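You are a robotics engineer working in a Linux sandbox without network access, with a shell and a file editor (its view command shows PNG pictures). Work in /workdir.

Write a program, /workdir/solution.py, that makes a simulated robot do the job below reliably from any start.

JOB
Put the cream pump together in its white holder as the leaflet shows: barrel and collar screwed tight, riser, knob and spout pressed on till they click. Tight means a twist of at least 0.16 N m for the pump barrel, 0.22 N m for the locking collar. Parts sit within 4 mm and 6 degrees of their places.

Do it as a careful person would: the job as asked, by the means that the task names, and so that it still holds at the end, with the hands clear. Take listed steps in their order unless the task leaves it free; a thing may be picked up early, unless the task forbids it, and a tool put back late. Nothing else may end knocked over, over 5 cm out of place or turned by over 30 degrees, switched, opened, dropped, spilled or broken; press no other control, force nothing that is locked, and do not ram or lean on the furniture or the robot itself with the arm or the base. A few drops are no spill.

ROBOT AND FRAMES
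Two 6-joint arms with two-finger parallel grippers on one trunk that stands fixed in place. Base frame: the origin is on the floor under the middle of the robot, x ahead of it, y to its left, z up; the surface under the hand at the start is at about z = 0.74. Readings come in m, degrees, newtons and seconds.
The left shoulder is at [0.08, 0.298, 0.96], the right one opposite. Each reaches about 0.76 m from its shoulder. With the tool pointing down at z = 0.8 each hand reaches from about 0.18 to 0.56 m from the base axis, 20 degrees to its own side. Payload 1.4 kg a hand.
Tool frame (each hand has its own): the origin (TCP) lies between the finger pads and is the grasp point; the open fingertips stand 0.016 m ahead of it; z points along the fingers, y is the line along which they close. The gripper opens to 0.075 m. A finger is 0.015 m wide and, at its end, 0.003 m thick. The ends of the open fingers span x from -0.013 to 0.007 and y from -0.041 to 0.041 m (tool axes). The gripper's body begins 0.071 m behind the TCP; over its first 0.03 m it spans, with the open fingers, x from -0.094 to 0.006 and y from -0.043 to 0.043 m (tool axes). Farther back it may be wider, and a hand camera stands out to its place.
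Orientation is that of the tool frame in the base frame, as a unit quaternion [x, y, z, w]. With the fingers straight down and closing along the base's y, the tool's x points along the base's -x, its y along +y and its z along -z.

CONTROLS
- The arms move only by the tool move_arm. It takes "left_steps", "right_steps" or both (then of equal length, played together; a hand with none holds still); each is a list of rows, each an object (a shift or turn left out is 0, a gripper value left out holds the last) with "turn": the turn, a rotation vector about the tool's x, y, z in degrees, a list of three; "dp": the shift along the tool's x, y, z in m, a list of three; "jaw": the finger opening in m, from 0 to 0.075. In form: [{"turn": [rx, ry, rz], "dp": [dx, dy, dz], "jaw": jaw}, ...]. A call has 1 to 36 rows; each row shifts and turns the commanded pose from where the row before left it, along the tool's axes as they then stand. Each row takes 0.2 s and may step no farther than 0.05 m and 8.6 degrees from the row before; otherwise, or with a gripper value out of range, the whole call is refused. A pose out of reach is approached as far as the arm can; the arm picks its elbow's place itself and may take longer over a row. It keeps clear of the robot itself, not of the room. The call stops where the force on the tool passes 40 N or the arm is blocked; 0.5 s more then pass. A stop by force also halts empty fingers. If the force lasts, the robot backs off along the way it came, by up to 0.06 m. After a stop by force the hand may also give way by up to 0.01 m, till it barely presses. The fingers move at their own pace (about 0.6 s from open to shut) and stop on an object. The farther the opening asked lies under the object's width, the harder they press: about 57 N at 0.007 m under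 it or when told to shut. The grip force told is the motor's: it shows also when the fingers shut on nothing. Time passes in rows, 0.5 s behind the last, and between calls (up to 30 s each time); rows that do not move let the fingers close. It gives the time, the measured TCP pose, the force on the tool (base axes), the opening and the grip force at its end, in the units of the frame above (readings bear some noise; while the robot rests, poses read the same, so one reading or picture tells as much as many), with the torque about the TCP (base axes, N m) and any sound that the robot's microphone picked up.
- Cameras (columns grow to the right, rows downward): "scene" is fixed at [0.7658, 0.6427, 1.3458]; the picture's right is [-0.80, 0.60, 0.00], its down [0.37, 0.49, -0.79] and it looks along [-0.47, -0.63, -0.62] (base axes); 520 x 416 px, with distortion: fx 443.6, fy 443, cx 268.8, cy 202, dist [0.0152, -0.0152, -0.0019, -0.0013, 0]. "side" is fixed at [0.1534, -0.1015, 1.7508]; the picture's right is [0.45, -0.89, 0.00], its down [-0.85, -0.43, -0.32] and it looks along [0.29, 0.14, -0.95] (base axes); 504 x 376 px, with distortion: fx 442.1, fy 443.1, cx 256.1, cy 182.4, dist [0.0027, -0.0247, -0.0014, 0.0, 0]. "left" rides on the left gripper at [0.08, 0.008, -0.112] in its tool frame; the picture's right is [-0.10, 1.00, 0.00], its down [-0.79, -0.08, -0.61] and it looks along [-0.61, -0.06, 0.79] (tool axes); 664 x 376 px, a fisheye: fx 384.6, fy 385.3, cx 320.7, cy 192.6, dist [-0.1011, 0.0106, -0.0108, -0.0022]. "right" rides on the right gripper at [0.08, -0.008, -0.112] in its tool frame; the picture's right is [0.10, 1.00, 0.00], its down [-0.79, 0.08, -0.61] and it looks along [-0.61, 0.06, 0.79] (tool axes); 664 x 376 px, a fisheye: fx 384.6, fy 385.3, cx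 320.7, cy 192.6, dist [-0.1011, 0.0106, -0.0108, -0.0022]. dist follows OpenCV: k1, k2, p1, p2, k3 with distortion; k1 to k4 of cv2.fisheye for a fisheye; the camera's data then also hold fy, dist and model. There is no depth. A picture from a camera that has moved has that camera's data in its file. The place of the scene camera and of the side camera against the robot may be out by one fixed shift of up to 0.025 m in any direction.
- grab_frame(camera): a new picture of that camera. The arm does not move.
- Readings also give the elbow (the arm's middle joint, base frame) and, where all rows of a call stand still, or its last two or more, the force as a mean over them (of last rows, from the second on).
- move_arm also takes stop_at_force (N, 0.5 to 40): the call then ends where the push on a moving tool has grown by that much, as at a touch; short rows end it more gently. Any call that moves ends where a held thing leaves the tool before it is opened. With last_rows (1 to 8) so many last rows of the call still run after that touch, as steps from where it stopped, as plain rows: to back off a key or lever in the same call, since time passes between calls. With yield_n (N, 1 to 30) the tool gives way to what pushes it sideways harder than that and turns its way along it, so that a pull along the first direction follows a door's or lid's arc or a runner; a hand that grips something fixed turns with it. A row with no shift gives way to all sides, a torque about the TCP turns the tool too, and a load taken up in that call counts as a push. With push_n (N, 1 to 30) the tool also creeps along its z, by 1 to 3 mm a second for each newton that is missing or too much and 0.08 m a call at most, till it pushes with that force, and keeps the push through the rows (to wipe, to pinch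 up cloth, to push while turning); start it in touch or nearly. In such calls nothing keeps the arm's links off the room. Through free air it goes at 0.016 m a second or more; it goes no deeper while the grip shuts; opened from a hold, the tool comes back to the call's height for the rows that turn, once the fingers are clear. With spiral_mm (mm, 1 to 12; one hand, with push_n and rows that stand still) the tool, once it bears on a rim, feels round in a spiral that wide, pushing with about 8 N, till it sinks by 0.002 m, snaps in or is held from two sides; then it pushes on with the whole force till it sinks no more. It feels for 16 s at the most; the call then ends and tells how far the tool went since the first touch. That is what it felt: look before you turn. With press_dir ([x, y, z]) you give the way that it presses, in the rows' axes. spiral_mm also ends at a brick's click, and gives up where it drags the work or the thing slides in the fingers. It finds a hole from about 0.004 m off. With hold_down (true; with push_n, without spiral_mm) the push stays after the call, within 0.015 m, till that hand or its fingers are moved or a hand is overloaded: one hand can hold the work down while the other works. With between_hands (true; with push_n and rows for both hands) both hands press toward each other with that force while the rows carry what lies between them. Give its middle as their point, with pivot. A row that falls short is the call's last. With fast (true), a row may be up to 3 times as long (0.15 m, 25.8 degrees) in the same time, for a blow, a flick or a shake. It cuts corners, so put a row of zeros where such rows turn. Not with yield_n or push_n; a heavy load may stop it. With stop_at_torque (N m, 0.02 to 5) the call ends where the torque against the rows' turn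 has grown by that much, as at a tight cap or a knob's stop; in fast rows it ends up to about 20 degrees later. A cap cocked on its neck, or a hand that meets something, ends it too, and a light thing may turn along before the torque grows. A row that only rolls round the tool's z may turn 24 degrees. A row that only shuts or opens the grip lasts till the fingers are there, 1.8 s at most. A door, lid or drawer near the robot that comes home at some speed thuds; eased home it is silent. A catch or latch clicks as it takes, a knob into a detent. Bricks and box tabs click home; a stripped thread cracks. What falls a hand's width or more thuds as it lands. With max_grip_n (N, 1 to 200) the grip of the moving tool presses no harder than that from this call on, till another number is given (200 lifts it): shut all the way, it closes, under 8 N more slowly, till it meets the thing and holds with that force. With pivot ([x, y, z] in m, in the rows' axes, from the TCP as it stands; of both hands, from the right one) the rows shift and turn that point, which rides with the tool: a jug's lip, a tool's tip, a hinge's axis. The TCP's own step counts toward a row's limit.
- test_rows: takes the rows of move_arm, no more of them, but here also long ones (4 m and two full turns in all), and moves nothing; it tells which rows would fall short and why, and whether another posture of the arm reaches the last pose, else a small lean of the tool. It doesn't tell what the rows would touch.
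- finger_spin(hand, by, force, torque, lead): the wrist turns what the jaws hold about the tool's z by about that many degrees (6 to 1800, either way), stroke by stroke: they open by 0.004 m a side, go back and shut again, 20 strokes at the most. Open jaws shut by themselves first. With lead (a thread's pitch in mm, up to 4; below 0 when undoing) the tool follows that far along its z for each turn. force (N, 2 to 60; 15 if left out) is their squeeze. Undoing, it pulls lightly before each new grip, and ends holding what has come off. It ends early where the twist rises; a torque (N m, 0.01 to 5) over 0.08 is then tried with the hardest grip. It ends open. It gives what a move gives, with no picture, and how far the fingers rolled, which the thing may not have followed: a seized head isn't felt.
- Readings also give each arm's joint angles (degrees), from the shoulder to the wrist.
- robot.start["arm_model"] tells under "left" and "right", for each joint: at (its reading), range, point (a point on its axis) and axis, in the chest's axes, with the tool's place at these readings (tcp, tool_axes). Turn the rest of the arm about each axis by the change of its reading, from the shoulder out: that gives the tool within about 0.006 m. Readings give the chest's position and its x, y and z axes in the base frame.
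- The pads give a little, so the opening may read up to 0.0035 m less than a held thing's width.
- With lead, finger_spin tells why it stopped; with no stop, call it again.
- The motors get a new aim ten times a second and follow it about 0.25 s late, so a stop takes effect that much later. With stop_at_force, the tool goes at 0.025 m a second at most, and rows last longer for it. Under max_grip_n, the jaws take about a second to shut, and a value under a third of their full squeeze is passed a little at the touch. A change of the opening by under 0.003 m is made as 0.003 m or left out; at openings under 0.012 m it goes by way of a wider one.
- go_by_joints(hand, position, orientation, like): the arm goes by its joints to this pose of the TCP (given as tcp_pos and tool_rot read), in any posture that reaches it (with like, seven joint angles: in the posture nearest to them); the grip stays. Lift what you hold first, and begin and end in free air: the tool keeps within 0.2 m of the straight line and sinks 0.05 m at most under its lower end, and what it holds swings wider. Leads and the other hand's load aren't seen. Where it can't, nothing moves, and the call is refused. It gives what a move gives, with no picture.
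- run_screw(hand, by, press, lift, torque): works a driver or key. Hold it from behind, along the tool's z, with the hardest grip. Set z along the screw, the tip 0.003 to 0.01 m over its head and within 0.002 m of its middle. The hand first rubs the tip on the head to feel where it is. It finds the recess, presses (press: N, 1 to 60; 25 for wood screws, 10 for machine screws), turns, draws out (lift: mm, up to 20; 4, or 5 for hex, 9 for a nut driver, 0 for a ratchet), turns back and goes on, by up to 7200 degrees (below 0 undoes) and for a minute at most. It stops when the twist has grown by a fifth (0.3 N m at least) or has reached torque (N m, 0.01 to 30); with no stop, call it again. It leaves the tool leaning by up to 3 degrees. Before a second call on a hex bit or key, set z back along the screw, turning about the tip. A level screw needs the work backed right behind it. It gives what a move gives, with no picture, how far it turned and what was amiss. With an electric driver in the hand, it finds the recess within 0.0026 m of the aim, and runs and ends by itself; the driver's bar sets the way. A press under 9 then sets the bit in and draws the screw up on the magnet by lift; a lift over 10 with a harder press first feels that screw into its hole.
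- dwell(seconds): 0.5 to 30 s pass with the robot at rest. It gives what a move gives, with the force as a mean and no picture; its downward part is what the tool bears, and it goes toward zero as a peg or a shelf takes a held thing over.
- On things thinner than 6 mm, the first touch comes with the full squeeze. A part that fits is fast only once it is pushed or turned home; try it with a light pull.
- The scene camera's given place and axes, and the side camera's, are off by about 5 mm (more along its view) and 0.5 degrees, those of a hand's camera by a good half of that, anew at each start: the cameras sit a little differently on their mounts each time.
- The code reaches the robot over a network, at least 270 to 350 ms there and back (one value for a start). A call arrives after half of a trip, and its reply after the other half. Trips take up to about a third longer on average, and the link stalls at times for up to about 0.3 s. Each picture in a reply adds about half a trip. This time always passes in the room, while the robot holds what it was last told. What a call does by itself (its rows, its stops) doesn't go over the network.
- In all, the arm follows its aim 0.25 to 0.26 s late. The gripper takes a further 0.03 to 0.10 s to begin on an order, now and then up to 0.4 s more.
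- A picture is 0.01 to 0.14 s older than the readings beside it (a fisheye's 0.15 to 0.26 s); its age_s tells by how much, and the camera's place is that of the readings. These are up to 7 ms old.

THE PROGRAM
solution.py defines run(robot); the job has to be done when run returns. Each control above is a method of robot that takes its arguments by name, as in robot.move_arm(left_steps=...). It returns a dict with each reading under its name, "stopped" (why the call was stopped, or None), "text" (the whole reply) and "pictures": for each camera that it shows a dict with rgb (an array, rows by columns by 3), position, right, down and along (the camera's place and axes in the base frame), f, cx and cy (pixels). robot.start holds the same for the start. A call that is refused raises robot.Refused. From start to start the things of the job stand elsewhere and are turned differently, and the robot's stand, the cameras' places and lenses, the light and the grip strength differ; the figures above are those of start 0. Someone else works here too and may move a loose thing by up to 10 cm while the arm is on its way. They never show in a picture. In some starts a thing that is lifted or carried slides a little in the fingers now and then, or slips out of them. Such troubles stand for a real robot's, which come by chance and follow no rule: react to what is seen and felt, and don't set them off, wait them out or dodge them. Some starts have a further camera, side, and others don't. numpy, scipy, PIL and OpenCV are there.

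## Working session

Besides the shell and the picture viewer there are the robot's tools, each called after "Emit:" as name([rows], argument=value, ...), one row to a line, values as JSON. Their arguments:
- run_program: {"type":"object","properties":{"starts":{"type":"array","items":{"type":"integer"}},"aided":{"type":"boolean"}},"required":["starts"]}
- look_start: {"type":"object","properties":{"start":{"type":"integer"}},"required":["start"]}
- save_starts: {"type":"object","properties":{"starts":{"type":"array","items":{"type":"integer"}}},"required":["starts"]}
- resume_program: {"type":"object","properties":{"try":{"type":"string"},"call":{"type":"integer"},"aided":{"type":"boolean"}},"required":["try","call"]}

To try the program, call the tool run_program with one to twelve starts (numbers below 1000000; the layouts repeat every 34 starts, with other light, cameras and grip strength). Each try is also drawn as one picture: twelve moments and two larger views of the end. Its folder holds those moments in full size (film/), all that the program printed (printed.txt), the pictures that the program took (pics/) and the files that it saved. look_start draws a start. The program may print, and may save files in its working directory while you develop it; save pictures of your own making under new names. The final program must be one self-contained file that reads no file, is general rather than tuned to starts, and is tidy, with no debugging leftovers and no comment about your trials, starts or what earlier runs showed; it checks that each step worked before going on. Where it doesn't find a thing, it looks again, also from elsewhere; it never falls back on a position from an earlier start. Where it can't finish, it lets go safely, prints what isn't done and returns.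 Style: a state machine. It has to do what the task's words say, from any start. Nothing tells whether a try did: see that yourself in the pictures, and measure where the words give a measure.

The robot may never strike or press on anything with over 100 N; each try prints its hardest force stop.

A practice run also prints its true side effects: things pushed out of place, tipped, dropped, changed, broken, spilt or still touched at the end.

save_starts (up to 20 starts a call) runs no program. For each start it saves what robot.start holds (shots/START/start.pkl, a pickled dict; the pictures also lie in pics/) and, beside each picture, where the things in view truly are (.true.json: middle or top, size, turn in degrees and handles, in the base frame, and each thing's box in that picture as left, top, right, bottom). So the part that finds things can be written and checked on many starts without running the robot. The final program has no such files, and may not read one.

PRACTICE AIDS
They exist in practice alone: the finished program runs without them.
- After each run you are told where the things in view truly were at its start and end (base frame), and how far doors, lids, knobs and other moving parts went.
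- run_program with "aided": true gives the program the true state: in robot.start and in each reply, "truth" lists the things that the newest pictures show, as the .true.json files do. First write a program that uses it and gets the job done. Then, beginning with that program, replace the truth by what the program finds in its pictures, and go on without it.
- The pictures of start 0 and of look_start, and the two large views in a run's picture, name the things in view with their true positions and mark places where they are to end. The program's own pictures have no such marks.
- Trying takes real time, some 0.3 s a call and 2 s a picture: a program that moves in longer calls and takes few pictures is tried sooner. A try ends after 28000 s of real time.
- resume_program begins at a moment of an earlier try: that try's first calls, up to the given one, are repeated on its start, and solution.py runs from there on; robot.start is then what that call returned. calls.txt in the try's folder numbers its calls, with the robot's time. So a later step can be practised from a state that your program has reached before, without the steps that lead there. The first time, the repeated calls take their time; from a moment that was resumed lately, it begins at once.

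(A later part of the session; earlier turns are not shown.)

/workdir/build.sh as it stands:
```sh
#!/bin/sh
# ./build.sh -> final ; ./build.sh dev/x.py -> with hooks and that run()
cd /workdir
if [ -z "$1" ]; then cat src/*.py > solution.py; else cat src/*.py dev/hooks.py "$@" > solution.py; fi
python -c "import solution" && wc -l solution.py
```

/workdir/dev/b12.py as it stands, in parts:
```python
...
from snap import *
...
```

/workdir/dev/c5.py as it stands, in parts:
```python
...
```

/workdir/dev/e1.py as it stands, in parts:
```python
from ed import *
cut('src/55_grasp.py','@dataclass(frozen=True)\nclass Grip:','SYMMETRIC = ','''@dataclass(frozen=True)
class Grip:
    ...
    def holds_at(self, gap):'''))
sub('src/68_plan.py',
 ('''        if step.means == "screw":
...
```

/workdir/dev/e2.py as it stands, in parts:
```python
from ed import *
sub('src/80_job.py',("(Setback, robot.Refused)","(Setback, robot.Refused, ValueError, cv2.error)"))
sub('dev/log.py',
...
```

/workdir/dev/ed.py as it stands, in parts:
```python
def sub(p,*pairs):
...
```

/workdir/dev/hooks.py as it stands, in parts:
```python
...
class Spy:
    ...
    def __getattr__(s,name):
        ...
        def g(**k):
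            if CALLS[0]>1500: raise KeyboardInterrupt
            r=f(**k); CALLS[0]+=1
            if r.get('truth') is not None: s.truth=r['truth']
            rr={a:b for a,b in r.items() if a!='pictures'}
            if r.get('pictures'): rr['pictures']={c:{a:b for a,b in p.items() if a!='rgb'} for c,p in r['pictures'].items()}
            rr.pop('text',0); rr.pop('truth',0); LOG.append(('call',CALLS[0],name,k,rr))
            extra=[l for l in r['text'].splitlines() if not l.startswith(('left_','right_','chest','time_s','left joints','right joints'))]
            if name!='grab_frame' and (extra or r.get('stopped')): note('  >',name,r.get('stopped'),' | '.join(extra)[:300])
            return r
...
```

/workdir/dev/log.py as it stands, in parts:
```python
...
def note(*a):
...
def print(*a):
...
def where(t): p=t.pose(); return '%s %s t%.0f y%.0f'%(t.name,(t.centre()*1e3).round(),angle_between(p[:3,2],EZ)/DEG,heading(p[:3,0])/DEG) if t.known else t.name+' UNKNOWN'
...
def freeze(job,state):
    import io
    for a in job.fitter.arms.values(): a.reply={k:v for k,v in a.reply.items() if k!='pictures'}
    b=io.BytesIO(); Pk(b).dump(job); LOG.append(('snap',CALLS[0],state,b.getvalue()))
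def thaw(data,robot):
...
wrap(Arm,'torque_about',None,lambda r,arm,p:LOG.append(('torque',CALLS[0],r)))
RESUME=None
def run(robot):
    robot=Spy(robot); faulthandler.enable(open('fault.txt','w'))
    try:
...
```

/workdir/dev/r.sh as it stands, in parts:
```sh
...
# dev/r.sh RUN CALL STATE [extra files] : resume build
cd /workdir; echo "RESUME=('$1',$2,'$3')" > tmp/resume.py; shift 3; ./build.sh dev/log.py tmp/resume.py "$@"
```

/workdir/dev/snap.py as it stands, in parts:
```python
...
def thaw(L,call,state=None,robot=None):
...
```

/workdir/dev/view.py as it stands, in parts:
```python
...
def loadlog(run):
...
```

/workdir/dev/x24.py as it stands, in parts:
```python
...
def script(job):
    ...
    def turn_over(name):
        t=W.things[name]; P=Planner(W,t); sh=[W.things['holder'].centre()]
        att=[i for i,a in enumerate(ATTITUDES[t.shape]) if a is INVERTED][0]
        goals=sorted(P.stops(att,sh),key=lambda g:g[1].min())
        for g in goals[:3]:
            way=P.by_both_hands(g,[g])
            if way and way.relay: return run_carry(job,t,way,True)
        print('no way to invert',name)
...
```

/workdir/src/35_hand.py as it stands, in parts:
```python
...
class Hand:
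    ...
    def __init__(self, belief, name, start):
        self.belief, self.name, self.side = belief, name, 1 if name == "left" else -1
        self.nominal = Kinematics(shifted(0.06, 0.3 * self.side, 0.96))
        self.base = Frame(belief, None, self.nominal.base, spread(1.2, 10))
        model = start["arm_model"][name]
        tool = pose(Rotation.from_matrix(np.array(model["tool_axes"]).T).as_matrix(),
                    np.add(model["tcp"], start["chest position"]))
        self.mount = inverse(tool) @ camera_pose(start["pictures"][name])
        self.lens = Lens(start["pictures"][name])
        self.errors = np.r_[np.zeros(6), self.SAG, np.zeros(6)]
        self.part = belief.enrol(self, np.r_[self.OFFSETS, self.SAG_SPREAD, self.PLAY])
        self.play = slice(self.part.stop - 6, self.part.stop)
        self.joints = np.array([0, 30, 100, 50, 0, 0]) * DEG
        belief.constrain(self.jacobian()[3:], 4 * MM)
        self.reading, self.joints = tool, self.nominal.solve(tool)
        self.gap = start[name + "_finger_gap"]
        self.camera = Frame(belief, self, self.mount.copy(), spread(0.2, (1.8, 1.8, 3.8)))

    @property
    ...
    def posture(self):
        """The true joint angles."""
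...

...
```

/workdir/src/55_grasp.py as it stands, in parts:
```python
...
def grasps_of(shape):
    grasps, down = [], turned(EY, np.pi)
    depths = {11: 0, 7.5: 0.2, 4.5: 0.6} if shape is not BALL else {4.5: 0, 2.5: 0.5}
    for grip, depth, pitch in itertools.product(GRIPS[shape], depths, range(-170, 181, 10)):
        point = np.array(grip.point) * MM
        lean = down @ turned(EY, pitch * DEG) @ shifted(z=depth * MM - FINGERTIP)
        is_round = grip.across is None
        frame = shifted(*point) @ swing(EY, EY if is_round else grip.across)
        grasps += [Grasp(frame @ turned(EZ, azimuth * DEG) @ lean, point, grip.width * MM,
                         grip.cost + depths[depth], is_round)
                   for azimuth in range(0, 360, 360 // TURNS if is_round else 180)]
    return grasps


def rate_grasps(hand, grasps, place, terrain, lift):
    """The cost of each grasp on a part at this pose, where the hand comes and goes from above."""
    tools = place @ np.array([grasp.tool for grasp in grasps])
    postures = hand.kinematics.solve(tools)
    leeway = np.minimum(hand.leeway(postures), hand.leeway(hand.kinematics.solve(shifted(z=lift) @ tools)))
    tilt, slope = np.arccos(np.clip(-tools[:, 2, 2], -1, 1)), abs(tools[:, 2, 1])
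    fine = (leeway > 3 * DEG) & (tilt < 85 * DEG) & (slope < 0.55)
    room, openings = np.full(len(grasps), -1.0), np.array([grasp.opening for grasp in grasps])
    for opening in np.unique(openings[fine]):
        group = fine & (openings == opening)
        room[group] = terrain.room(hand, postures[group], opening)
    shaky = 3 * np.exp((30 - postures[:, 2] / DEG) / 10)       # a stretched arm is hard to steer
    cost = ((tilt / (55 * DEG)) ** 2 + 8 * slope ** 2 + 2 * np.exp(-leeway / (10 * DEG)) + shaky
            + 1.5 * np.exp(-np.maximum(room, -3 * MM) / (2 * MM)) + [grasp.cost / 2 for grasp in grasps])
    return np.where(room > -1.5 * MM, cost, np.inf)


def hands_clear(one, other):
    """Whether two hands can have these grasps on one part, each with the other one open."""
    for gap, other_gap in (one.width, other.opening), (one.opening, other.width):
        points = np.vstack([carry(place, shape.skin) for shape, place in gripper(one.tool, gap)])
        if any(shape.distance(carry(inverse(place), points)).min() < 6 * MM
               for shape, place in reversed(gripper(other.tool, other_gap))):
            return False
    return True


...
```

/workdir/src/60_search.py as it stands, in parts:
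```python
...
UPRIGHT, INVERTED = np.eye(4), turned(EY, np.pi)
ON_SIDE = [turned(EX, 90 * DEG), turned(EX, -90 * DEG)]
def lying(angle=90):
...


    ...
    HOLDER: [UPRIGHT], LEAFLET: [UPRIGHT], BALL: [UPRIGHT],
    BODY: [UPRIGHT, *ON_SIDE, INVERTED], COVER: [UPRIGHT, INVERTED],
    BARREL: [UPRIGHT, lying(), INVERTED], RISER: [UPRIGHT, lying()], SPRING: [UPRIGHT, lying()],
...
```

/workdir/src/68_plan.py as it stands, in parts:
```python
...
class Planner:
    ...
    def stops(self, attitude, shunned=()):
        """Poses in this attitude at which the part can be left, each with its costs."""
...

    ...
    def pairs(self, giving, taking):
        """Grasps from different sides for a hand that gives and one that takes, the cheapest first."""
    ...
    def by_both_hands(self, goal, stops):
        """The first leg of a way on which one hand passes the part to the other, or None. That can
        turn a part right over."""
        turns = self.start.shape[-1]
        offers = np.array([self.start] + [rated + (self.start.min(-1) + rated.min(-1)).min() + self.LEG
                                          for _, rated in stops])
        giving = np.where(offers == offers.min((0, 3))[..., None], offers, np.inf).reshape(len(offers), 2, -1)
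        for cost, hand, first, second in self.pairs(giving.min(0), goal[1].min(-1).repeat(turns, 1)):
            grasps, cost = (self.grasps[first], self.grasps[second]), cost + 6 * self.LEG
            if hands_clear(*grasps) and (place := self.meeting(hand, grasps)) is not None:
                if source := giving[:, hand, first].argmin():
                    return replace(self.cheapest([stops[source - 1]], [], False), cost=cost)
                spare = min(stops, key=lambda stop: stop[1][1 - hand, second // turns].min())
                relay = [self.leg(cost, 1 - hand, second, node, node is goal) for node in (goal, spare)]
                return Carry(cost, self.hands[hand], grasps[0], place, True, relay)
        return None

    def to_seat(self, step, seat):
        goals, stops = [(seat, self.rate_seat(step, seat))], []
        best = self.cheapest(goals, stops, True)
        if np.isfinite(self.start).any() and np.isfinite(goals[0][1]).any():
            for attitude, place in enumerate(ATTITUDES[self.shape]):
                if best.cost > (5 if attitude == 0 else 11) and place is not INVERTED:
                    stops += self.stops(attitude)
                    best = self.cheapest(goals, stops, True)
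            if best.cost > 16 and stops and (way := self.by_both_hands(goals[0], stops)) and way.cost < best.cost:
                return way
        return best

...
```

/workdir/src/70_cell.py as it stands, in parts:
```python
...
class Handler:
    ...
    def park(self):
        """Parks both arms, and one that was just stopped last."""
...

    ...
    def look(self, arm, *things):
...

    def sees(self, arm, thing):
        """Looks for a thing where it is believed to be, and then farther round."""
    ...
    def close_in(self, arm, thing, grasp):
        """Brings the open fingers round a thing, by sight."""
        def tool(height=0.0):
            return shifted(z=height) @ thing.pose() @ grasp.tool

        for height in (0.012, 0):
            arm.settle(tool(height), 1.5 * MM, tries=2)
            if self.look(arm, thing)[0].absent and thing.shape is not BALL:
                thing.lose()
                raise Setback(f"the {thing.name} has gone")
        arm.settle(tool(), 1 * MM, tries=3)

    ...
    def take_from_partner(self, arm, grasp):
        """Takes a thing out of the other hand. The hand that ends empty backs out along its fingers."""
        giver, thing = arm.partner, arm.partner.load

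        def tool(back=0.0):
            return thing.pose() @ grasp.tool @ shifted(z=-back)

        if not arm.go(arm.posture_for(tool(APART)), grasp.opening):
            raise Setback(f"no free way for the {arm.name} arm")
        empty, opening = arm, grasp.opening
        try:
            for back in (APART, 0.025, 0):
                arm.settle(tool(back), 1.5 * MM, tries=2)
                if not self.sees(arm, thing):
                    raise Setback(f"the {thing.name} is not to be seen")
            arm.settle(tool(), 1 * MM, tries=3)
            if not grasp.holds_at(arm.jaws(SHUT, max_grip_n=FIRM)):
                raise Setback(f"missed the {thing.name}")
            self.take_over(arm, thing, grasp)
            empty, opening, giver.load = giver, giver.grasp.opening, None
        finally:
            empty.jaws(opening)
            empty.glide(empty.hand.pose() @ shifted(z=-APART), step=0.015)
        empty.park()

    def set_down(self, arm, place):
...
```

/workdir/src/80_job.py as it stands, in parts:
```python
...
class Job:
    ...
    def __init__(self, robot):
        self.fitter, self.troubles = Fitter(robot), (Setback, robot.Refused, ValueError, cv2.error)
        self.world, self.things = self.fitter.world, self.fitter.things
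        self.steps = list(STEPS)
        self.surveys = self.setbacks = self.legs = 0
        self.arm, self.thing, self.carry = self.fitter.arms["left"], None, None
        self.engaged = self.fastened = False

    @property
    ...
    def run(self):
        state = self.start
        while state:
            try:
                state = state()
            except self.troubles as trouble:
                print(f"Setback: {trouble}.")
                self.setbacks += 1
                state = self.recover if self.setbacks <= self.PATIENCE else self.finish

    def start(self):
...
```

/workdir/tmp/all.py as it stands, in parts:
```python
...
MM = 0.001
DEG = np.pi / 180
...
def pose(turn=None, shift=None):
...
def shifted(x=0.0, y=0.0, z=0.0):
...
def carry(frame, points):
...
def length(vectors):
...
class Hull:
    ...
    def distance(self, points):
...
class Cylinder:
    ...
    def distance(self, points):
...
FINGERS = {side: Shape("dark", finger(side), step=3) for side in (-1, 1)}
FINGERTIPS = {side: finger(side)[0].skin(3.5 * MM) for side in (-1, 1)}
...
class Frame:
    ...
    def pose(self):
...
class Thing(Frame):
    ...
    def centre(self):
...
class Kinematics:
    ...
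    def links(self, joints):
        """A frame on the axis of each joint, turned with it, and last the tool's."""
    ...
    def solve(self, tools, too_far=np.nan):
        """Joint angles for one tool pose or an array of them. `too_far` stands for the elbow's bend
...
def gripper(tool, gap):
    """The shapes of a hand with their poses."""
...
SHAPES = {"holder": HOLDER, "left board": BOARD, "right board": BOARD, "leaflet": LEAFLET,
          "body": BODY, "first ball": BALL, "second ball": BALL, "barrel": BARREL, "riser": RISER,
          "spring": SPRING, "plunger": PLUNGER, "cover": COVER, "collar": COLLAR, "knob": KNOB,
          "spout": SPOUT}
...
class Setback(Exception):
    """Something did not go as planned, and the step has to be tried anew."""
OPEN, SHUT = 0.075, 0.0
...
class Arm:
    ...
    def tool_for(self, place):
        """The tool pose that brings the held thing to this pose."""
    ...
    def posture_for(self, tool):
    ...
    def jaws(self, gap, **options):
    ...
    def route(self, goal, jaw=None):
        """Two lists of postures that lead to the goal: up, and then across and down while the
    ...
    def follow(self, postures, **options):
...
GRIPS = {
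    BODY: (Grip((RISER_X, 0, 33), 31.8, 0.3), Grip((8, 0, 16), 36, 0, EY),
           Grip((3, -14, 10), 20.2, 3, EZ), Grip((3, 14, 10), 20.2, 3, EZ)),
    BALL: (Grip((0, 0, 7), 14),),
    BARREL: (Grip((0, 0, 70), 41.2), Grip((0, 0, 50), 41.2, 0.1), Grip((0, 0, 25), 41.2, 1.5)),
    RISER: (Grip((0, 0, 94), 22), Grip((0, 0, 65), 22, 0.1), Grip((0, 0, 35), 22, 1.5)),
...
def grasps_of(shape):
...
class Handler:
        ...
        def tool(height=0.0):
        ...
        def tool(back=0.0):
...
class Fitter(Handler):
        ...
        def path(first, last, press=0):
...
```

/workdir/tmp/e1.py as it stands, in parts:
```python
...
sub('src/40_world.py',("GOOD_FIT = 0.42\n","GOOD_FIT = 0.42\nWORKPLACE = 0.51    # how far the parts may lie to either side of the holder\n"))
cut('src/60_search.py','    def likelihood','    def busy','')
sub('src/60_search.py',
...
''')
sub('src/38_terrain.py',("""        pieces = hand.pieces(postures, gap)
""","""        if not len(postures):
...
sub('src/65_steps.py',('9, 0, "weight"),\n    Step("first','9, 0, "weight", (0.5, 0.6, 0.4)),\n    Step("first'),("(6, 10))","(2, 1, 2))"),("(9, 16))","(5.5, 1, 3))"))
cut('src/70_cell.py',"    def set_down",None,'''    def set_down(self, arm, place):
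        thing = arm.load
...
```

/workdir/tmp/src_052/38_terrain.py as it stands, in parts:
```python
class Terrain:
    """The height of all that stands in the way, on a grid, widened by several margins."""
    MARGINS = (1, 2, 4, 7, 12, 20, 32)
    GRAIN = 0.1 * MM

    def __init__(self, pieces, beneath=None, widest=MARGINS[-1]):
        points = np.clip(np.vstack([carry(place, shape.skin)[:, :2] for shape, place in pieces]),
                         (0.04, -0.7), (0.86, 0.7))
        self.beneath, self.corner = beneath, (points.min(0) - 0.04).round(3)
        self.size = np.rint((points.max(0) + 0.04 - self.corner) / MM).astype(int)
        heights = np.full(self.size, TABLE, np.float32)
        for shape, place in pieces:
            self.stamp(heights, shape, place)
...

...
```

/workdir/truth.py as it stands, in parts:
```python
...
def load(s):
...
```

View /workdir/tmp/a.png

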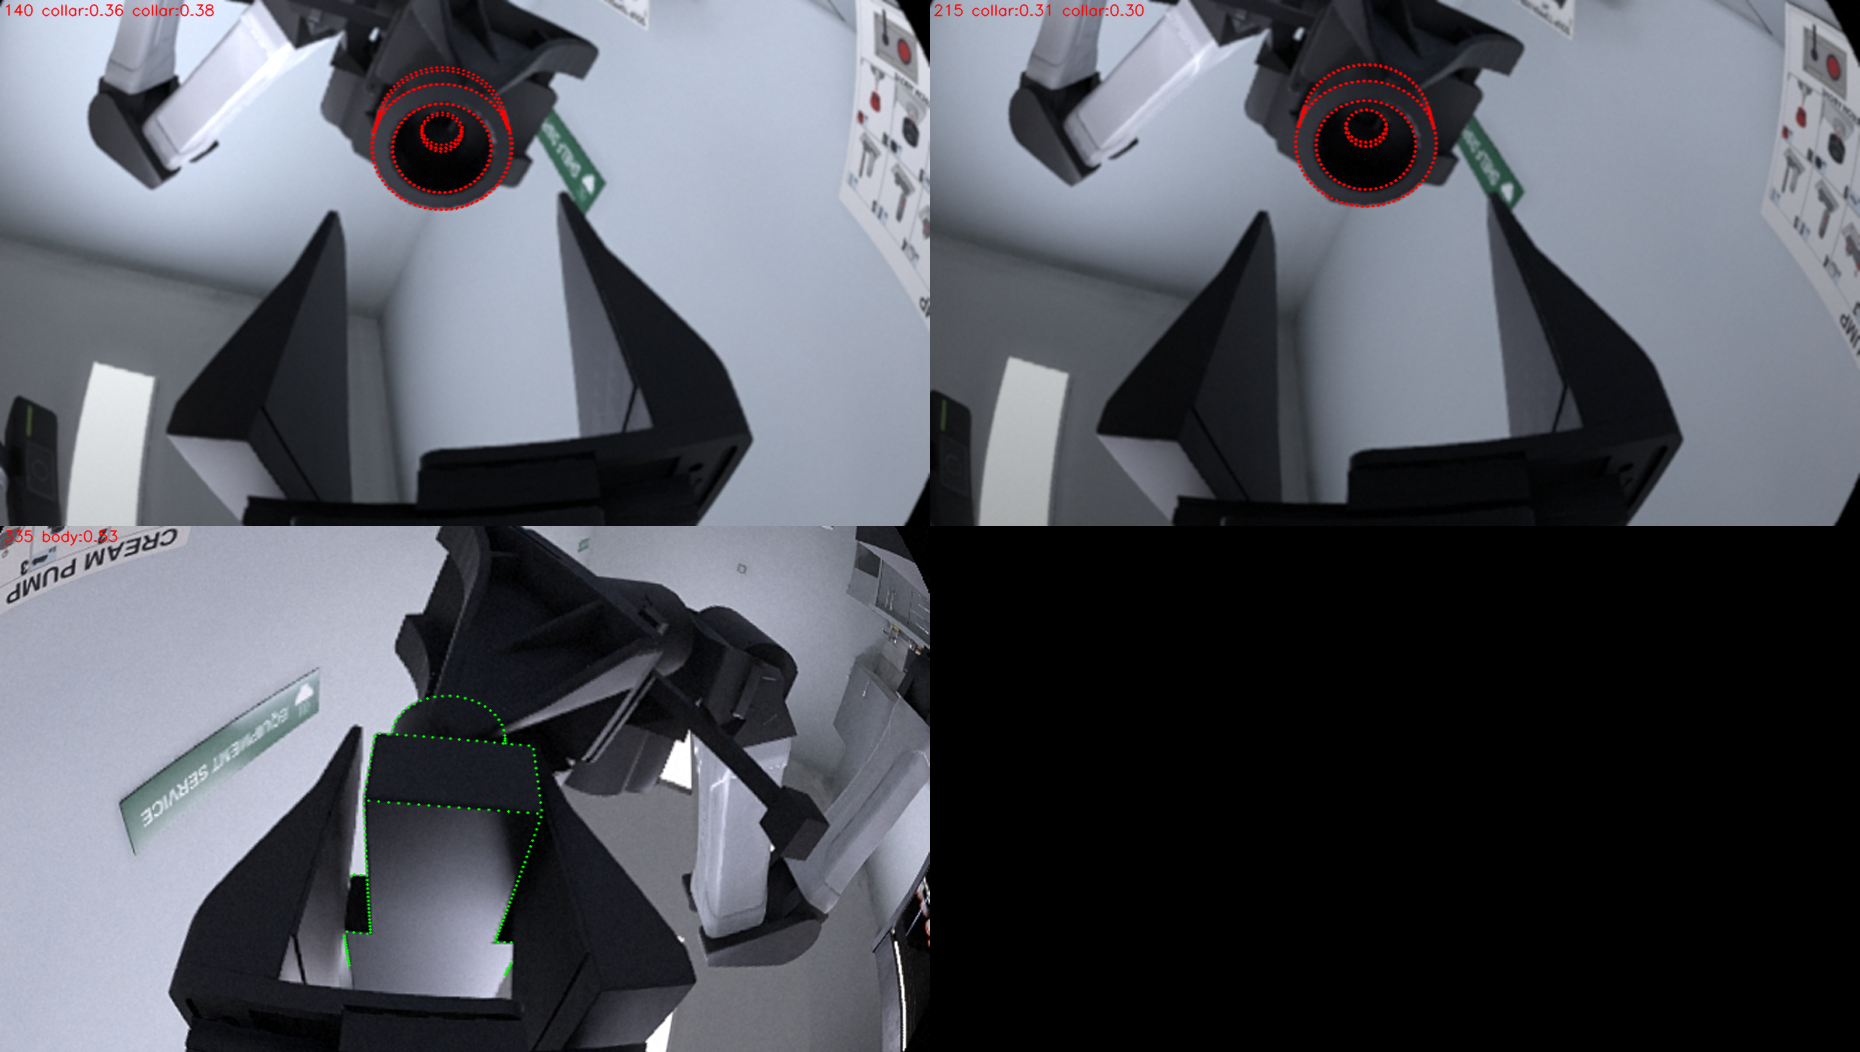

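```bash
cd /workdir && cat src/25_fit.py && sed -n 55,136p src/20_camera.py; awk '($1>=292 && $1<=322)' runs/053_start0/notes.txt | grep -v "^[0-9]*      [a-z]" | cut -c1-200 | head -30;  awk '($1>=369 && $1<=375)||($1>=412 && $1<=444)' runs/053_start2/notes.txt | grep -v "^[0-9]*      [a-z]" | cut -c1-200 | head -30
```

```text
@dataclass
class Fit:
    relative: np.ndarray        # the shape's pose in the camera's frame
    information: np.ndarray
    support: float              # how much of the outline lies on edges
    expected: float             # how much of it is in view

    @property
    def share(self):
        return self.support / (self.expected + 0.5)

    @property
    def absent(self):
        """Whether the shape ought to show well, and doesn't."""
        return self.expected > 25 and self.share < 0.28


def merit_of(fits):
    """How much better than by chance these outlines lie on edges."""
    support, expected = sum(fit.support for fit in fits), sum(fit.expected for fit in fits)
    return (support - 0.3 * expected) / np.sqrt(expected + 10)


# Against these backdrops a shape's edges would be taken for the backdrop's own.
BACKDROPS = {SPRING: BARREL, BODY: POCKET}


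def seen_outline(picture, shape, relative, screens):
    """The outline less what is out of the picture, or behind or against the screens (shape, pose)."""
    outline = shape.outline(inverse(relative)[:3, 3])
    points = carry(relative, outline.points + 0.3 * MM * outline.normals)
    keep = picture.shows(picture.project(points))
    for screen, place in screens:
        centre = carry(place, screen.centre)
        near = keep & (length(np.cross(unit(points), centre)) < screen.radius)
        if near.any():
            far = 2 if screen is BACKDROPS.get(shape) else 1
            hidden = screen.thickness(inverse(place)[:3, 3], points[near] @ place[:3, :3], 0, far)
            keep[near] = (hidden < 0.02 * MM) | (screen is POCKET) & ~outline.outer[near]
    return outline[keep]


def trace_of(picture, shape, relative, screens):
    return Trace(picture, shape, seen_outline(picture, shape, relative, screens), relative)


def fit_outlines(guesses, prior):
    """The poses at which some shapes lie best on the edges in pictures. Each guess is a picture, a
    shape, its pose and its screens, and `prior` is the joint covariance of the poses' twists."""
    stiffness, root = np.linalg.inv(prior), np.linalg.cholesky(prior)
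    parts = [slice(6 * index, 6 * index + 6) for index in range(len(guesses))]
    draws = np.random.default_rng(0).normal(size=(150, len(prior)))
    draws[0], twist = 0, np.zeros(len(prior))
    for stage in range(3):
        traces = [trace_of(picture, shape, relative @ from_twist(twist[part]), screens)
                  for (picture, shape, relative, screens), part in zip(guesses, parts)]
        doubt = np.concatenate([length(trace.jacobian @ root[part]) for trace, part in zip(traces, parts)])
        reach = np.clip(2.5 * np.percentile(doubt, 80) / 4 ** stage, 3, 45) if len(doubt) else 3
        for trace in traces:
            trace.search(reach)
        steps = draws[:int(reach * 5) - 14] @ root.T / 4 ** stage
        for blur in np.geomspace(max(1.2, reach / 7), 0.7, 6 if len(steps) > 1 else 3):
            information, pull = np.zeros((len(steps), *prior.shape)), np.zeros(steps.shape)
            for trace, part in zip(traces, parts):
                information[:, part, part], pull[:, part] = trace.pull(steps[:, part], blur)
            steps = np.linalg.solve(information + stiffness, (pull - stiffness @ twist)[..., None])[..., 0]
        support = np.array([trace.support(steps[:, part]) for trace, part in zip(traces, parts)])
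        best = np.argmax(support.sum(0) - 0.5 * (((twist + steps) @ stiffness) * (twist + steps)).sum(1))
        for part in parts:
            twist[part] = to_twist(from_twist(twist[part]) @ from_twist(steps[best, part]))
        if reach == 3:
            break
    return [Fit(guess[2] @ from_twist(twist[part]), information[best, part, part], found, trace.weights.sum())
            for guess, part, found, trace in zip(guesses, parts, support[:, best], traces)]


def slack_of(shape, relative):
    """What the fit of a shape may be wrong by as a whole, as its model isn't exact."""
    toward = inverse(relative)[:3, 3] - shape.centre
    slack = np.diag(spread(0.25, 0.15) ** 2)
    slack[3:, 3:] += np.outer(toward, toward) * (0.25 * MM / shape.radius) ** 2
    return slack * (16 if shape.tone == "coil" else 1)


# The change of colour on leaving a shape of that tone.
LEAVING = {"dark": (0.33, 0.33, 0.33), "blue": (0.7, 0, -0.7), "red": (-0.3, 0.55, 0.4)}


class Trace:
    """An outline laid over a picture, with the likeliest edges across each of its points."""
    CHOICES = 4

    def __init__(self, picture, shape, outline, relative):
        self.picture, self.shape, self.outline = picture, shape, outline
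        points = carry(relative, outline.points)
        self.pixels = picture.project(points)
        self.scale = picture.focal[0] / length(carry(relative, shape.centre))
        moves = np.stack([picture.project(points + 1e-4 * axis) - self.pixels
                          for axis in relative[:3, :3].T], 1) / 1e-4
        self.stride = np.einsum("nkp,nk->np", moves, outline.ways) * shape.step
        across = unit(self.stride[:, ::-1] * (1, -1))
        outward = np.einsum("nkp,nk,np->n", moves, outline.normals, across)
        self.across = across * np.where(outward < 0, -1, 1)[:, None]
        rate = np.einsum("nkp,np->nk", moves, self.across)
        self.jacobian = np.c_[np.cross(outline.points, rate), rate]
        self.weights = np.minimum(length(self.stride) / 8, 1)
        if shape.tone in LEAVING:
            self.weights *= np.where(outline.outer, 1, 0.4)
        elif shape.tone == "coil":
            self.weights *= outline.outer

    def slopes(self, offsets, strides):
        """The colour gradients across and along each point, at offsets across and strides along."""
        pixels = (self.pixels[:, None, None] + self.across[:, None, None] * offsets[:, None]
                  + self.stride[:, None, None] * np.array(strides)[:, None, None])
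        gx, gy = (sample(image, pixels) for image in self.picture.slopes[:2])
        nx, ny = self.across.T[..., None, None, None]
        return gx * nx + gy * ny, gy * nx - gx * ny

    def contrast(self, offsets):
        """The strength of an edge of the expected kind at these offsets across each point."""
        normal, sideways = (slope.mean(1) for slope in self.slopes(offsets, (-0.4, 0, 0.4)))
        strength = length(normal) / 3 ** 0.5
        if self.shape.tone == "coil":
            return self.coil_contrast(offsets, strength)
        if self.shape.tone in LEAVING:
            strength = np.where(self.outline.outer[:, None], normal @ LEAVING[self.shape.tone], strength)
        return strength - 0.7 * length(sideways) / 3 ** 0.5

    def coil_contrast(self, offsets, strength):
        """A spring ends where its turns do: it is busy within and calm without."""
        turns = abs(self.slopes(offsets, np.linspace(-1.7, 1.7, 9))[1].mean(-1)).mean(1)
        sides = -14 * np.gradient(np.sqrt(turns + self.picture.slopes[2]), offsets, axis=1)
        beyond = np.max([abs(self.slopes(offsets + gap, (0,))[0].mean((1, 3)))
                         for gap in 3 + np.arange(5) * MM * self.scale], 0)
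        ends = (strength - beyond) * self.outline.outer[:, None]
        return np.where(abs(self.outline.ways[:, 2:]) > 0.5, sides, ends)

    def search(self, reach):
        offsets = np.arange(-reach - 1.5, reach + 1.6, 0.5)
        contrast = np.maximum(self.contrast(offsets), 0)
        before, here, after = contrast[:, :-2], contrast[:, 1:-1], contrast[:, 2:]
        peaks = np.where((here > before) & (here >= after), here, 0)
        places = offsets[1:-1] + 0.25 * (before - after) / np.minimum(before - 2 * here + after, -1e-6)
        faint = 0.8 + 2 * self.picture.slopes[2]
        merit = peaks ** 2 / (peaks ** 2 + faint ** 2) * (0.6 + 0.4 * peaks / (peaks + 4 * faint))
        best = np.argsort(-merit, 1)[:, :self.CHOICES]
        self.merits = np.take_along_axis(merit, best, 1)
        self.offsets = np.where(self.merits > 0, np.take_along_axis(places, best, 1), 0)

    def affinity(self, twists, blur):
        misses = self.offsets - (twists @ self.jacobian.T)[..., None]
        return self.merits * np.exp(-0.5 * (misses / blur) ** 2)

    def pull(self, twists, blur):
        """The normal equations that draw each of these twists toward the edges near it."""
        share = self.affinity(twists, blur) ** 2
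        share *= self.weights[:, None] / (share.sum(-1, keepdims=True) + 0.05) / blur ** 2
        return ((self.jacobian.T * share.sum(-1)[:, None]) @ self.jacobian,
                (share * self.offsets).sum(-1) @ self.jacobian)

    def support(self, twists, blur=1.2):
        """The weight of the points that lie on an edge."""
        return self.affinity(twists, blur).max(-1) @ self.weights


292 PRINT found cover [424. 203. 755.] t180 y90
292 PRINT found collar [314. 126. 750.] t180 y180
292 PRINT found knob [313. 185. 753.] t180 y-180
292 PRINT found body UNKNOWN
292 PRINT found spout [ 373. -326.  762.] t180 y-88
292   carry cover [424. 203. 755.] t180 y90 left [30.  0.  8.] cost 11.6 relay
294     look l cover 0.77/254 cover [424. 203. 755.] t179 y90
296     look l cover 0.73/284 cover [424. 203. 756.] t179 y90
298     look l cover 0.70/295 cover [424. 203. 756.] t180 y90
302   < grip strain [1.3 0.1 0.1] F [-5.  1.  4.] gap 55.7 off [ 0.  -0.2  0.  -0.6  0.   0.2]
304     look l cover 0.67/281 [ -0.   -0.1   0.4 -28.8  -0.1   3.9]
306     look l cover 0.71/281 [ -0.2  -0.2   0.3 -28.9  -0.1   4.2]
309     look r cover 0.72/167 [ -0.1  -0.1   0.3 -28.8  -0.1   4. ]
312     look r cover 0.69/199 [  0.    0.1   0.3 -28.9  -0.1   4.2]
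315     look r cover 0.70/220 [ -0.1   0.1   0.3 -28.9  -0.1   4.2]
320   taken strain [ 0.6 -0.1 -0.4] F [-1. -0.  1.] gap 55.7 off [-0.  -0.1 -0.   1.  -0.  -0.2]
321     look r cover 0.72/220 [168.9   0.7 -61.5   3.5   0.1  11.3]
321   taken strain [ 1.   0.9 -0.5] F [-1. -0.  1.] gap 55.7 off [-0.4 -0.  -0.3  1.6 -0.1  0.9]
321 PRINT Setback out of the right arm's reach
321 PRINT Setback: out of the right arm's reach.
321 == recover body t=721 cpu=141 mem=286
321 PRINT Setback: out of the right arm's reach.
321 == recover body t=721 cpu=141 mem=286
321 PRINT Setback: out of the right arm's reach.
321 == recover body t=721 cpu=141 mem=286
321 PRINT Setback: out of the right arm's reach.
321 == finish body t=721 cpu=141 mem=286
321 PRINT Setback: out of the right arm's reach.
321 PRINT Setback: out of the right arm's reach.
321 PRINT Setback: out of the right arm's reach.
369     look r collar 0.63/64 collar [ 577. -345.  750.] t2 y-8
369   down collar [ 577. -345.  750.] t2 y-8
369 PRINT collar back collar [ 577. -345.  750.] t2 y-8
369   carry knob [336. 271. 761.] t180 y-165 left [ 0.  0. 18.] cost 10.4 relay
372     look l knob 0.04/45 knob [336. 271. 761.] t180 y-165
372     NOT SEEN
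373   < watch left True
374     look l knob 0.03/49 knob [336. 271. 761.] t180 y-165
374     NOT SEEN
374 PRINT Setback the knob is not where it was
412   carry body [ 466. -387.  758.] t179 y-91 right [ 8.  0. 16.] cost 10.3 relay
414     look r body 0.84/85 body [ 466. -389.  758.] t172 y-90
417     look r body 0.68/107 body [ 466. -389.  758.] t171 y-90
420     look r body 0.62/116 body [ 467. -389.  757.] t171 y-90
424   < grip strain [ 0.3  0.1 -0.2] F [ 3. -2.  0.] gap 35.7 off [-0.  -0.1  0.  -0.3 -0.  -0.9]
426     look r body 0.63/114 [   1.4   -1.6 -179.5    9.5   -0.1  -11.7]
428     look r body 0.73/116 [   1.6   -1.8 -179.5    9.3   -0.1  -11.3]
430     look l body 0.67/56 [   1.9   -3.1 -179.5    9.5   -0.3  -12.6]
432     look l body 0.65/82 [   1.3   -3.6 -179.6    9.3   -0.4  -12.9]
435     look l body 0.62/100 [   1.1   -3.6 -179.6    9.3   -0.4  -13. ]
442   taken strain [-0.4  0.4 -0.6] F [ 1.  1. -1.] gap 30.7 off [ 0.  -0.   0.   0.3  0.  -0.1]
443     look l body 0.62/97 [  19.4 -148.8   -5.4   46.1    8.9   20.1]
443   taken strain [-0.1  0.6 -1.1] F [ 1.  1. -1.] gap 30.7 off [-0.2  0.1  0.1 -0.3 -0.2 -0.1]
443 PRINT Setback out of the left arm's reach
443 PRINT Setback: out of the left arm's reach.
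443 == recover body t=1088 cpu=192 mem=302
443 PRINT Setback: out of the left arm's reach.
443 == recover body t=1088 cpu=192 mem=302
443 PRINT Setback: out of the left arm's reach.
443 == recover body t=1088 cpu=192 mem=302
```

```bash
cd /workdir/dev && python c5.py 053_start3 137 146 && python - <<'EOF'
from snap import *
L=loadlog('053_start3')
e=[e for e in L if e[0]=='call' and e[1]==144][0]; r=e[4]
for row in e[3]['right_steps'][:4]: print(np.round(row['turn'],1),np.round(np.array(row['dp'])*1e3))
for n in (142,143,144):
  r=[e for e in L if e[0]=='call' and e[1]==n][0][4]
  if 'left_tcp_pos' not in r: continue
  P={}
  for h,s in (('left',1),('right',-1)):
    K=Kinematics(shifted(0.06,0.3*s,0.96)); T=pose(Rotation.from_quat(r[h+'_tool_rot']).as_matrix(),r[h+'_tcp_pos']); q=K.solve(T,0); ls=K.links(q)
    P[h]=ls; print(n,h,'elbow',(ls[2][:3,3]*1e3).round(),'wrist',(ls[3][:3,3]*1e3).round(),'yaw',(ls[4][:3,3]*1e3).round(),'tcp',(T[:3,3]*1e3).round(),'x',T[:3,0].round(2),'z',T[:3,2].round(2))
  pts={h:[(k,carry(p,s.skin)) for k,(s,p) in enumerate(gripper(P[h][-1],r[h+'_finger_gap']))] for h in P}
  print([[round(length(a[:,None]-b).min()*1e3) for _,b in pts['right']] for _,a in pts['left']])
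EOF
```

```text
138 l 25 128 [ 17 -20 154 -48  27  30] [-4  2  0] Tz 0.0 0.00 gap 61.6 [ 281.3   66.8 1053.7] 
139 l 1 0 [ 17 -21 155 -48  27  30] [ 4 -2  1] Tz 0.01 0.00 gap 61.6 [ 280.1   68.6 1051.2] 
141 l 1 0 [ 17 -21 155 -48  27  30] [ 3 -1  1] Tz -0.02 0.00 gap 61.6 [ 280.    68.5 1051.1] 
142 l 4 1 [  2 -27 159 -48  12  32] [ 4 -2  2] Tz 0.03 0.00 gap 61.6 [ 268.2  126.9 1047.1] 
143 r 36 105 [54 48 67 46 90  7] [-6 -8 -1] Tz -0.03 0.00 gap 46.7 [351.4 111.7 847.6] 
144 r 5 0 [54 49 70 41 90  7] [1 1 2] Tz -0.02 0.00 gap 46.7 [350.8 111.  822.8] 
145 l 1 1 [  2 -27 160 -48  12  33] [ 0  0 -3] Tz -0.02 0.00 gap 61.6 [ 264.5  127.1 1045.6] 
146 r 25 18 [54 53 72 35 90  7] [-1  0  2] Tz -0.01 0.00 gap 46.7 [354.6 109.4 786.4] 
[-0.  0.  0.] [ 7. -1. 19.]
[-0.  0.  0.] [ 7. -1. 19.]
[-0.  0.  0.] [ 7. -1. 19.]
[0 0 0] [0. 0. 0.]
142 left elbow [ -39.  303. 1196.] wrist [ 183.  297. 1075.] yaw [ 257.  295. 1083.] tcp [ 268.  127. 1047.] x [-0.43 -0.1  -0.9 ] z [ 0.18 -0.98  0.02]
142 right elbow [  75. -292. 1224.] wrist [ 238. -212. 1048.] yaw [ 304. -180. 1051.] tcp [ 288.   -8. 1054.] x [-0.99  0.16 -0.01] z [0.16 0.99 0.02]
[[305, 286, 221, 233], [267, 250, 179, 181], [202, 175, 109, 106], [227, 183, 107, 116]]
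143 left elbow [ -39.  303. 1196.] wrist [ 182.  297. 1075.] yaw [ 256.  295. 1082.] tcp [ 266.  127. 1046.] x [-0.44 -0.1  -0.89] z [ 0.18 -0.98  0.02]
143 right elbow [ 187. -124. 1136.] wrist [ 332.   76. 1089.] yaw [ 347.   97. 1019.] tcp [351. 112. 848.] x [-0.65 -0.68 -0.34] z [ 0.2   0.27 -0.94]
[[155, 109, 197, 125], [111, 69, 150, 95], [121, 70, 194, 162], [67, 18, 140, 96]]
144 left elbow [ -39.  303. 1196.] wrist [ 183.  297. 1075.] yaw [ 256.  295. 1082.] tcp [ 266.  127. 1046.] x [-0.44 -0.1  -0.89] z [ 0.18 -0.98  0.02]
144 right elbow [ 189. -121. 1131.] wrist [ 332.   76. 1064.] yaw [346.  96. 994.] tcp [351. 111. 823.] x [-0.65 -0.68 -0.33] z [ 0.2   0.27 -0.94]
[[158, 117, 205, 133], [123, 78, 164, 116], [140, 79, 214, 184], [88, 21, 160, 117]]
```

```bash
cd /workdir/dev && cat > b14.py <<'EOF'
from snap import *
import collections
def pen(shape,g):
    pts=np.vstack([carry(g.tool@shifted(y=s*(g.width/2+1*MM)),np.vstack([FINGERS[s].skin,FINGERTIPS[s]])) for s in (-1,1)])
    return shape.distance(pts).min()*1e3
for name,shape in SHAPES.items():
    if shape in GRIPS and name!='second ball':
        t0=time.time(); c=collections.defaultdict(list)
        for g in grasps_of(shape): c[tuple((g.point*1e3).round().astype(int).tolist())].append(pen(shape,g))
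        print(name,{k:'%d/%d/%d'%(sum(np.array(v)>-0.5),sum(np.array(v)>-1.5),len(v)) for k,v in c.items()},'%.1f'%(time.time()-t0))
used=collections.defaultdict(list)
for d in sorted(glob.glob('../runs/05[12]_start*')):
    try: L=loadlog(os.path.basename(d))
    except Exception: continue
    for e in L:
        if e[0]=='snap' and e[2]=='insert':
            J=thaw(L,e[1],'insert'); used[J.thing.name].append(pen(J.thing.shape,J.carry.grasp))
print({k:round(float(min(v)),1) for k,v in used.items()})
EOF
python b14.py; grep -h "plan cover" ../runs/0[345]*/notes.txt | grep -e "-52" | cut -c1-150 | head
```

```text
body {(35, 0, 33): '1193/1292/2592', (8, 0, 16): '98/122/216', (3, -14, 10): '65/74/216', (3, 14, 10): '65/74/216'} 2.0
first ball {(0, 0, 7): '1728/1728/1728'} 0.2
barrel {(0, 0, 70): '2592/2592/2592', (0, 0, 50): '2592/2592/2592', (0, 0, 25): '2592/2592/2592'} 3.0
riser {(0, 0, 94): '2592/2592/2592', (0, 0, 65): '2592/2592/2592', (0, 0, 35): '2592/2592/2592'} 2.3
spring {(0, 0, 45): '2592/2592/2592', (0, 0, 32): '2592/2592/2592', (0, 0, 14): '2592/2592/2592'} 1.1
plunger {(0, 0, 53): '2016/2016/2592', (0, 0, 40): '1848/1920/2592', (0, 0, 7): '2592/2592/2592'} 2.5
cover {(3, 0, 8): '216/216/216', (-25, 0, 8): '216/216/216', (30, 0, 8): '216/216/216', (-52, 0, 11): '44/148/216'} 0.6
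collar {(0, 0, 14): '2592/2592/2592'} 0.8
knob {(0, 0, 18): '2592/2592/2592'} 0.6
spout {(0, 0, 17): '984/1054/2592', (0, 0, 8): '1618/1714/2592', (0, -34, 22): '231/240/432'} 2.2
{'body': 1.0, 'first ball': 1.1, 'second ball': 1.1, 'barrel': 1.0, 'riser': 1.0, 'spring': 1.0, 'plunger': 1.0, 'cover': 1.0, 'collar': 1.0, 'knob': 1.1, 'spout': 1.0}
414   plan cover [ 364. -526.  749.] t11 y30 | right cost 4.8 at [3. 0. 8.] tilt 11>0 seat
586   plan cover [ 234. -425.  754.] t6 y-163 | right cost 10.5 at [-52.   0.  11.] tilt 23>20 ('to', array([ 522., -351.,  740.]), np.float64(1.0))
44   plan cover [610.   3. 748.] t0 y93 | right cost 7.4 at [-52.   0.  11.] tilt 40>40 ('to', array([362., -28., 740.]), np.float64(1.0))
428   plan cover [ 362. -526.  751.] t7 y30 | right cost 2.6 at [3. 0. 8.] tilt 12>10 seat
```

```bash
cd /workdir/dev && python - <<'EOF'
from ed import *
sub('src/55_grasp.py',
 ('''    return grasps


def rate_grasps''','''    for grasp in grasps:        # the fingers must not shut on another feature first
        fingers = gripper(grasp.tool, grasp.width + 2 * MM)[2:]
        if shape.distance(skin_of(fingers)).min() < -1.5 * MM:
            grasp.cost = np.inf
    return grasps


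def rate_grasps'''),
 ('''        points = np.vstack([carry(place, shape.skin) for shape, place in gripper(one.tool, gap)])
''','''        points = skin_of(gripper(one.tool, gap))
'''),
 ('''    cost = ((tilt / (55 * DEG)) ** 2 + 8 * slope ** 2 + 2 * np.exp(-leeway / (10 * DEG)) + shaky
''','''    tried = sum(4 * np.exp(-(length(postures - mishap) / (20 * DEG)) ** 2) for mishap in hand.mishaps)
    cost = ((tilt / (55 * DEG)) ** 2 + 8 * slope ** 2 + 2 * np.exp(-leeway / (10 * DEG)) + shaky + tried
'''))
sub('src/38_terrain.py',
 ('''class Terrain:''','''def skin_of(pieces):
    return np.vstack([carry(place, shape.skin) for shape, place in pieces])


class Terrain:'''),
 ('''        points = np.clip(np.vstack([carry(place, shape.skin)[:, :2] for shape, place in pieces]),
                         (0.04, -0.7), (0.86, 0.7))
''','''        points = np.clip(skin_of(pieces)[:, :2], (0.04, -0.7), (0.86, 0.7))
'''))
sub('src/35_hand.py',
 ('''        self.gap = start[name + "_finger_gap"]
''','''        self.gap = start[name + "_finger_gap"]
        self.mishaps = ()       # postures in which the present step went wrong
'''))
sub('src/80_job.py',
 ('''                self.setbacks += 1
''','''                self.setbacks += 1
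                self.arm.hand.mishaps += (self.arm.hand.posture(),)
'''),
 ('''        self.setbacks = self.legs = 0
        return self.plan if self.steps''','''        self.setbacks = self.legs = 0
        for hand in self.world.hands.values():
            hand.mishaps = ()
        return self.plan if self.steps'''))
sub('src/60_search.py',("BODY: [UPRIGHT, *ON_SIDE, INVERTED]","BODY: [UPRIGHT, *ON_SIDE, lying(190)]"))
sub('src/68_plan.py',
 ("and place is not INVERTED:","and place[2, 2] > -0.9:"),
 ('''        for cost, hand, first, second in self.pairs(giving.min(0), goal[1].min(-1).repeat(turns, 1)):
''','''        laying = np.array([rated.min(-1) for _, rated in stops])
        taking = np.where(laying.min(0) < np.inf, goal[1].min(-1), np.inf).repeat(turns, 1)
        for cost, hand, first, second in self.pairs(giving.min(0), taking):
'''),
 ('''                spare = min(stops, key=lambda stop: stop[1][1 - hand, second // turns].min())
''','''                spare = stops[laying[:, 1 - hand, second // turns].argmin()]
'''))
sub('src/70_cell.py',
 ('''                if not self.sees(arm, thing):
                    raise Setback(f"the {thing.name} is not to be seen")
''','''                self.look(arm, thing)
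'''),
 ('''step=0.015)
        empty.park()
''','''step=0.015)
            empty.park()
'''))
sub('dev/x24.py',("if a is INVERTED]","if a[2,2]<-0.9]"))
sub('dev/log.py',("RESUME=None\n","RESUME=None\nHand.mishaps=()\n"))
sub('dev/snap.py',("import io\n","import io\nHand.mishaps=()\n"))
EOF
python b12.py 052_start139 spout,knob,collar,cover,body 1 | cut -c1-150; python mock.py 032_start34 | tail -2; cd ..; ./build.sh dev/log.py dev/x24.py
```

```text
spout 1 [435. 245. 748.] cost 13.6 l [0. 0. 8.] tilt 50>72 seat RELAY r [ 0.  0. 17.] 40 at [ 300.    0. 1050.] 25s
spout 2 [422. 250. 748.] cost 18.5 l [  0. -34.  22.] tilt 7>7 stop 0.0  28s
spout 3 [ 359. -229.  748.] cost 11.5 r [0. 0. 8.] tilt 0>90 seat RELAY l [ 0.  0. 17.] 40 at [ 360.    0. 1050.] 24s
knob 1 [ 351. -223.  748.] cost 11.7 r [ 0.  0. 18.] tilt 0>89 seat RELAY l [ 0.  0. 18.] 30 at [ 360.    0. 1050.] 6s
knob 2 [ 361. -135.  748.] cost 2.2 l [ 0.  0. 18.] tilt 37>40 seat  0s
collar 1 [336. 111. 740.] cost 12.5 r [ 0.  0. 14.] tilt 0>91 seat RELAY l [ 0.  0. 14.] 30 at [ 360.    0. 1050.] 6s
collar 2 [362.  38. 740.] cost 6.9 l [ 0.  0. 14.] tilt 10>10 stop 0.0  6s
cover 1 [ 354. -219.  748.] cost 12.2 r [3. 0. 8.] tilt 0>89 seat RELAY l [-25.   0.   8.] 30 at [ 420.    0. 1050.] 1s
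body 1 [ 555. -188.  740.] cost 12.8 r [ 3. 14. 10.] tilt 20>20 stop 0.0  7s
body 2 [352.  18. 740.] cost 3.8 r [35.  0. 33.] tilt 33>60 seat  0s
body 3 [ 537. -187.  740.] cost inf l [35.  0. 33.] tilt 20>170 seat  0s
The pump is together.
032_start34 478 43s 
2921 solution.py
```

```bash
cd /workdir && cat > dev/x25.py <<'EOF'
# experiment: let some parts fall on their way
DROP={}
_bring=Handler.bring
def bring_drop(self,arm,place):
    if not DROP:
        rng=DROP['rng']=np.random.default_rng(int(abs(self.things['holder'].centre()[0])*1e6))
        DROP['parts']={'spout',*rng.choice(['knob','collar','cover','body'],2,replace=False),*rng.choice(['first ball','second ball','barrel','riser','spring','plunger'],2,replace=False)}
    name=arm.load.name
    if name in DROP['parts']:
        DROP['parts'].remove(name); route=arm.route(arm.posture_for(arm.tool_for(place)))
        if route:
            way=route[1]; k=DROP['rng'].integers(1,min(len(way),7)+1); arm.follow(way[:k])
            note('DROP',where(arm.load)); arm.jaws(arm.hand.gap+0.009); arm.jaws(SHUT)
    return _bring(self,arm,place)
Handler.bring=bring_drop
EOF
sed -i 's/CALLS\[0\]>1500/CALLS[0]>1900/' dev/hooks.py; ./build.sh dev/log.py dev/x25.py
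```

```text
2890 solution.py
```

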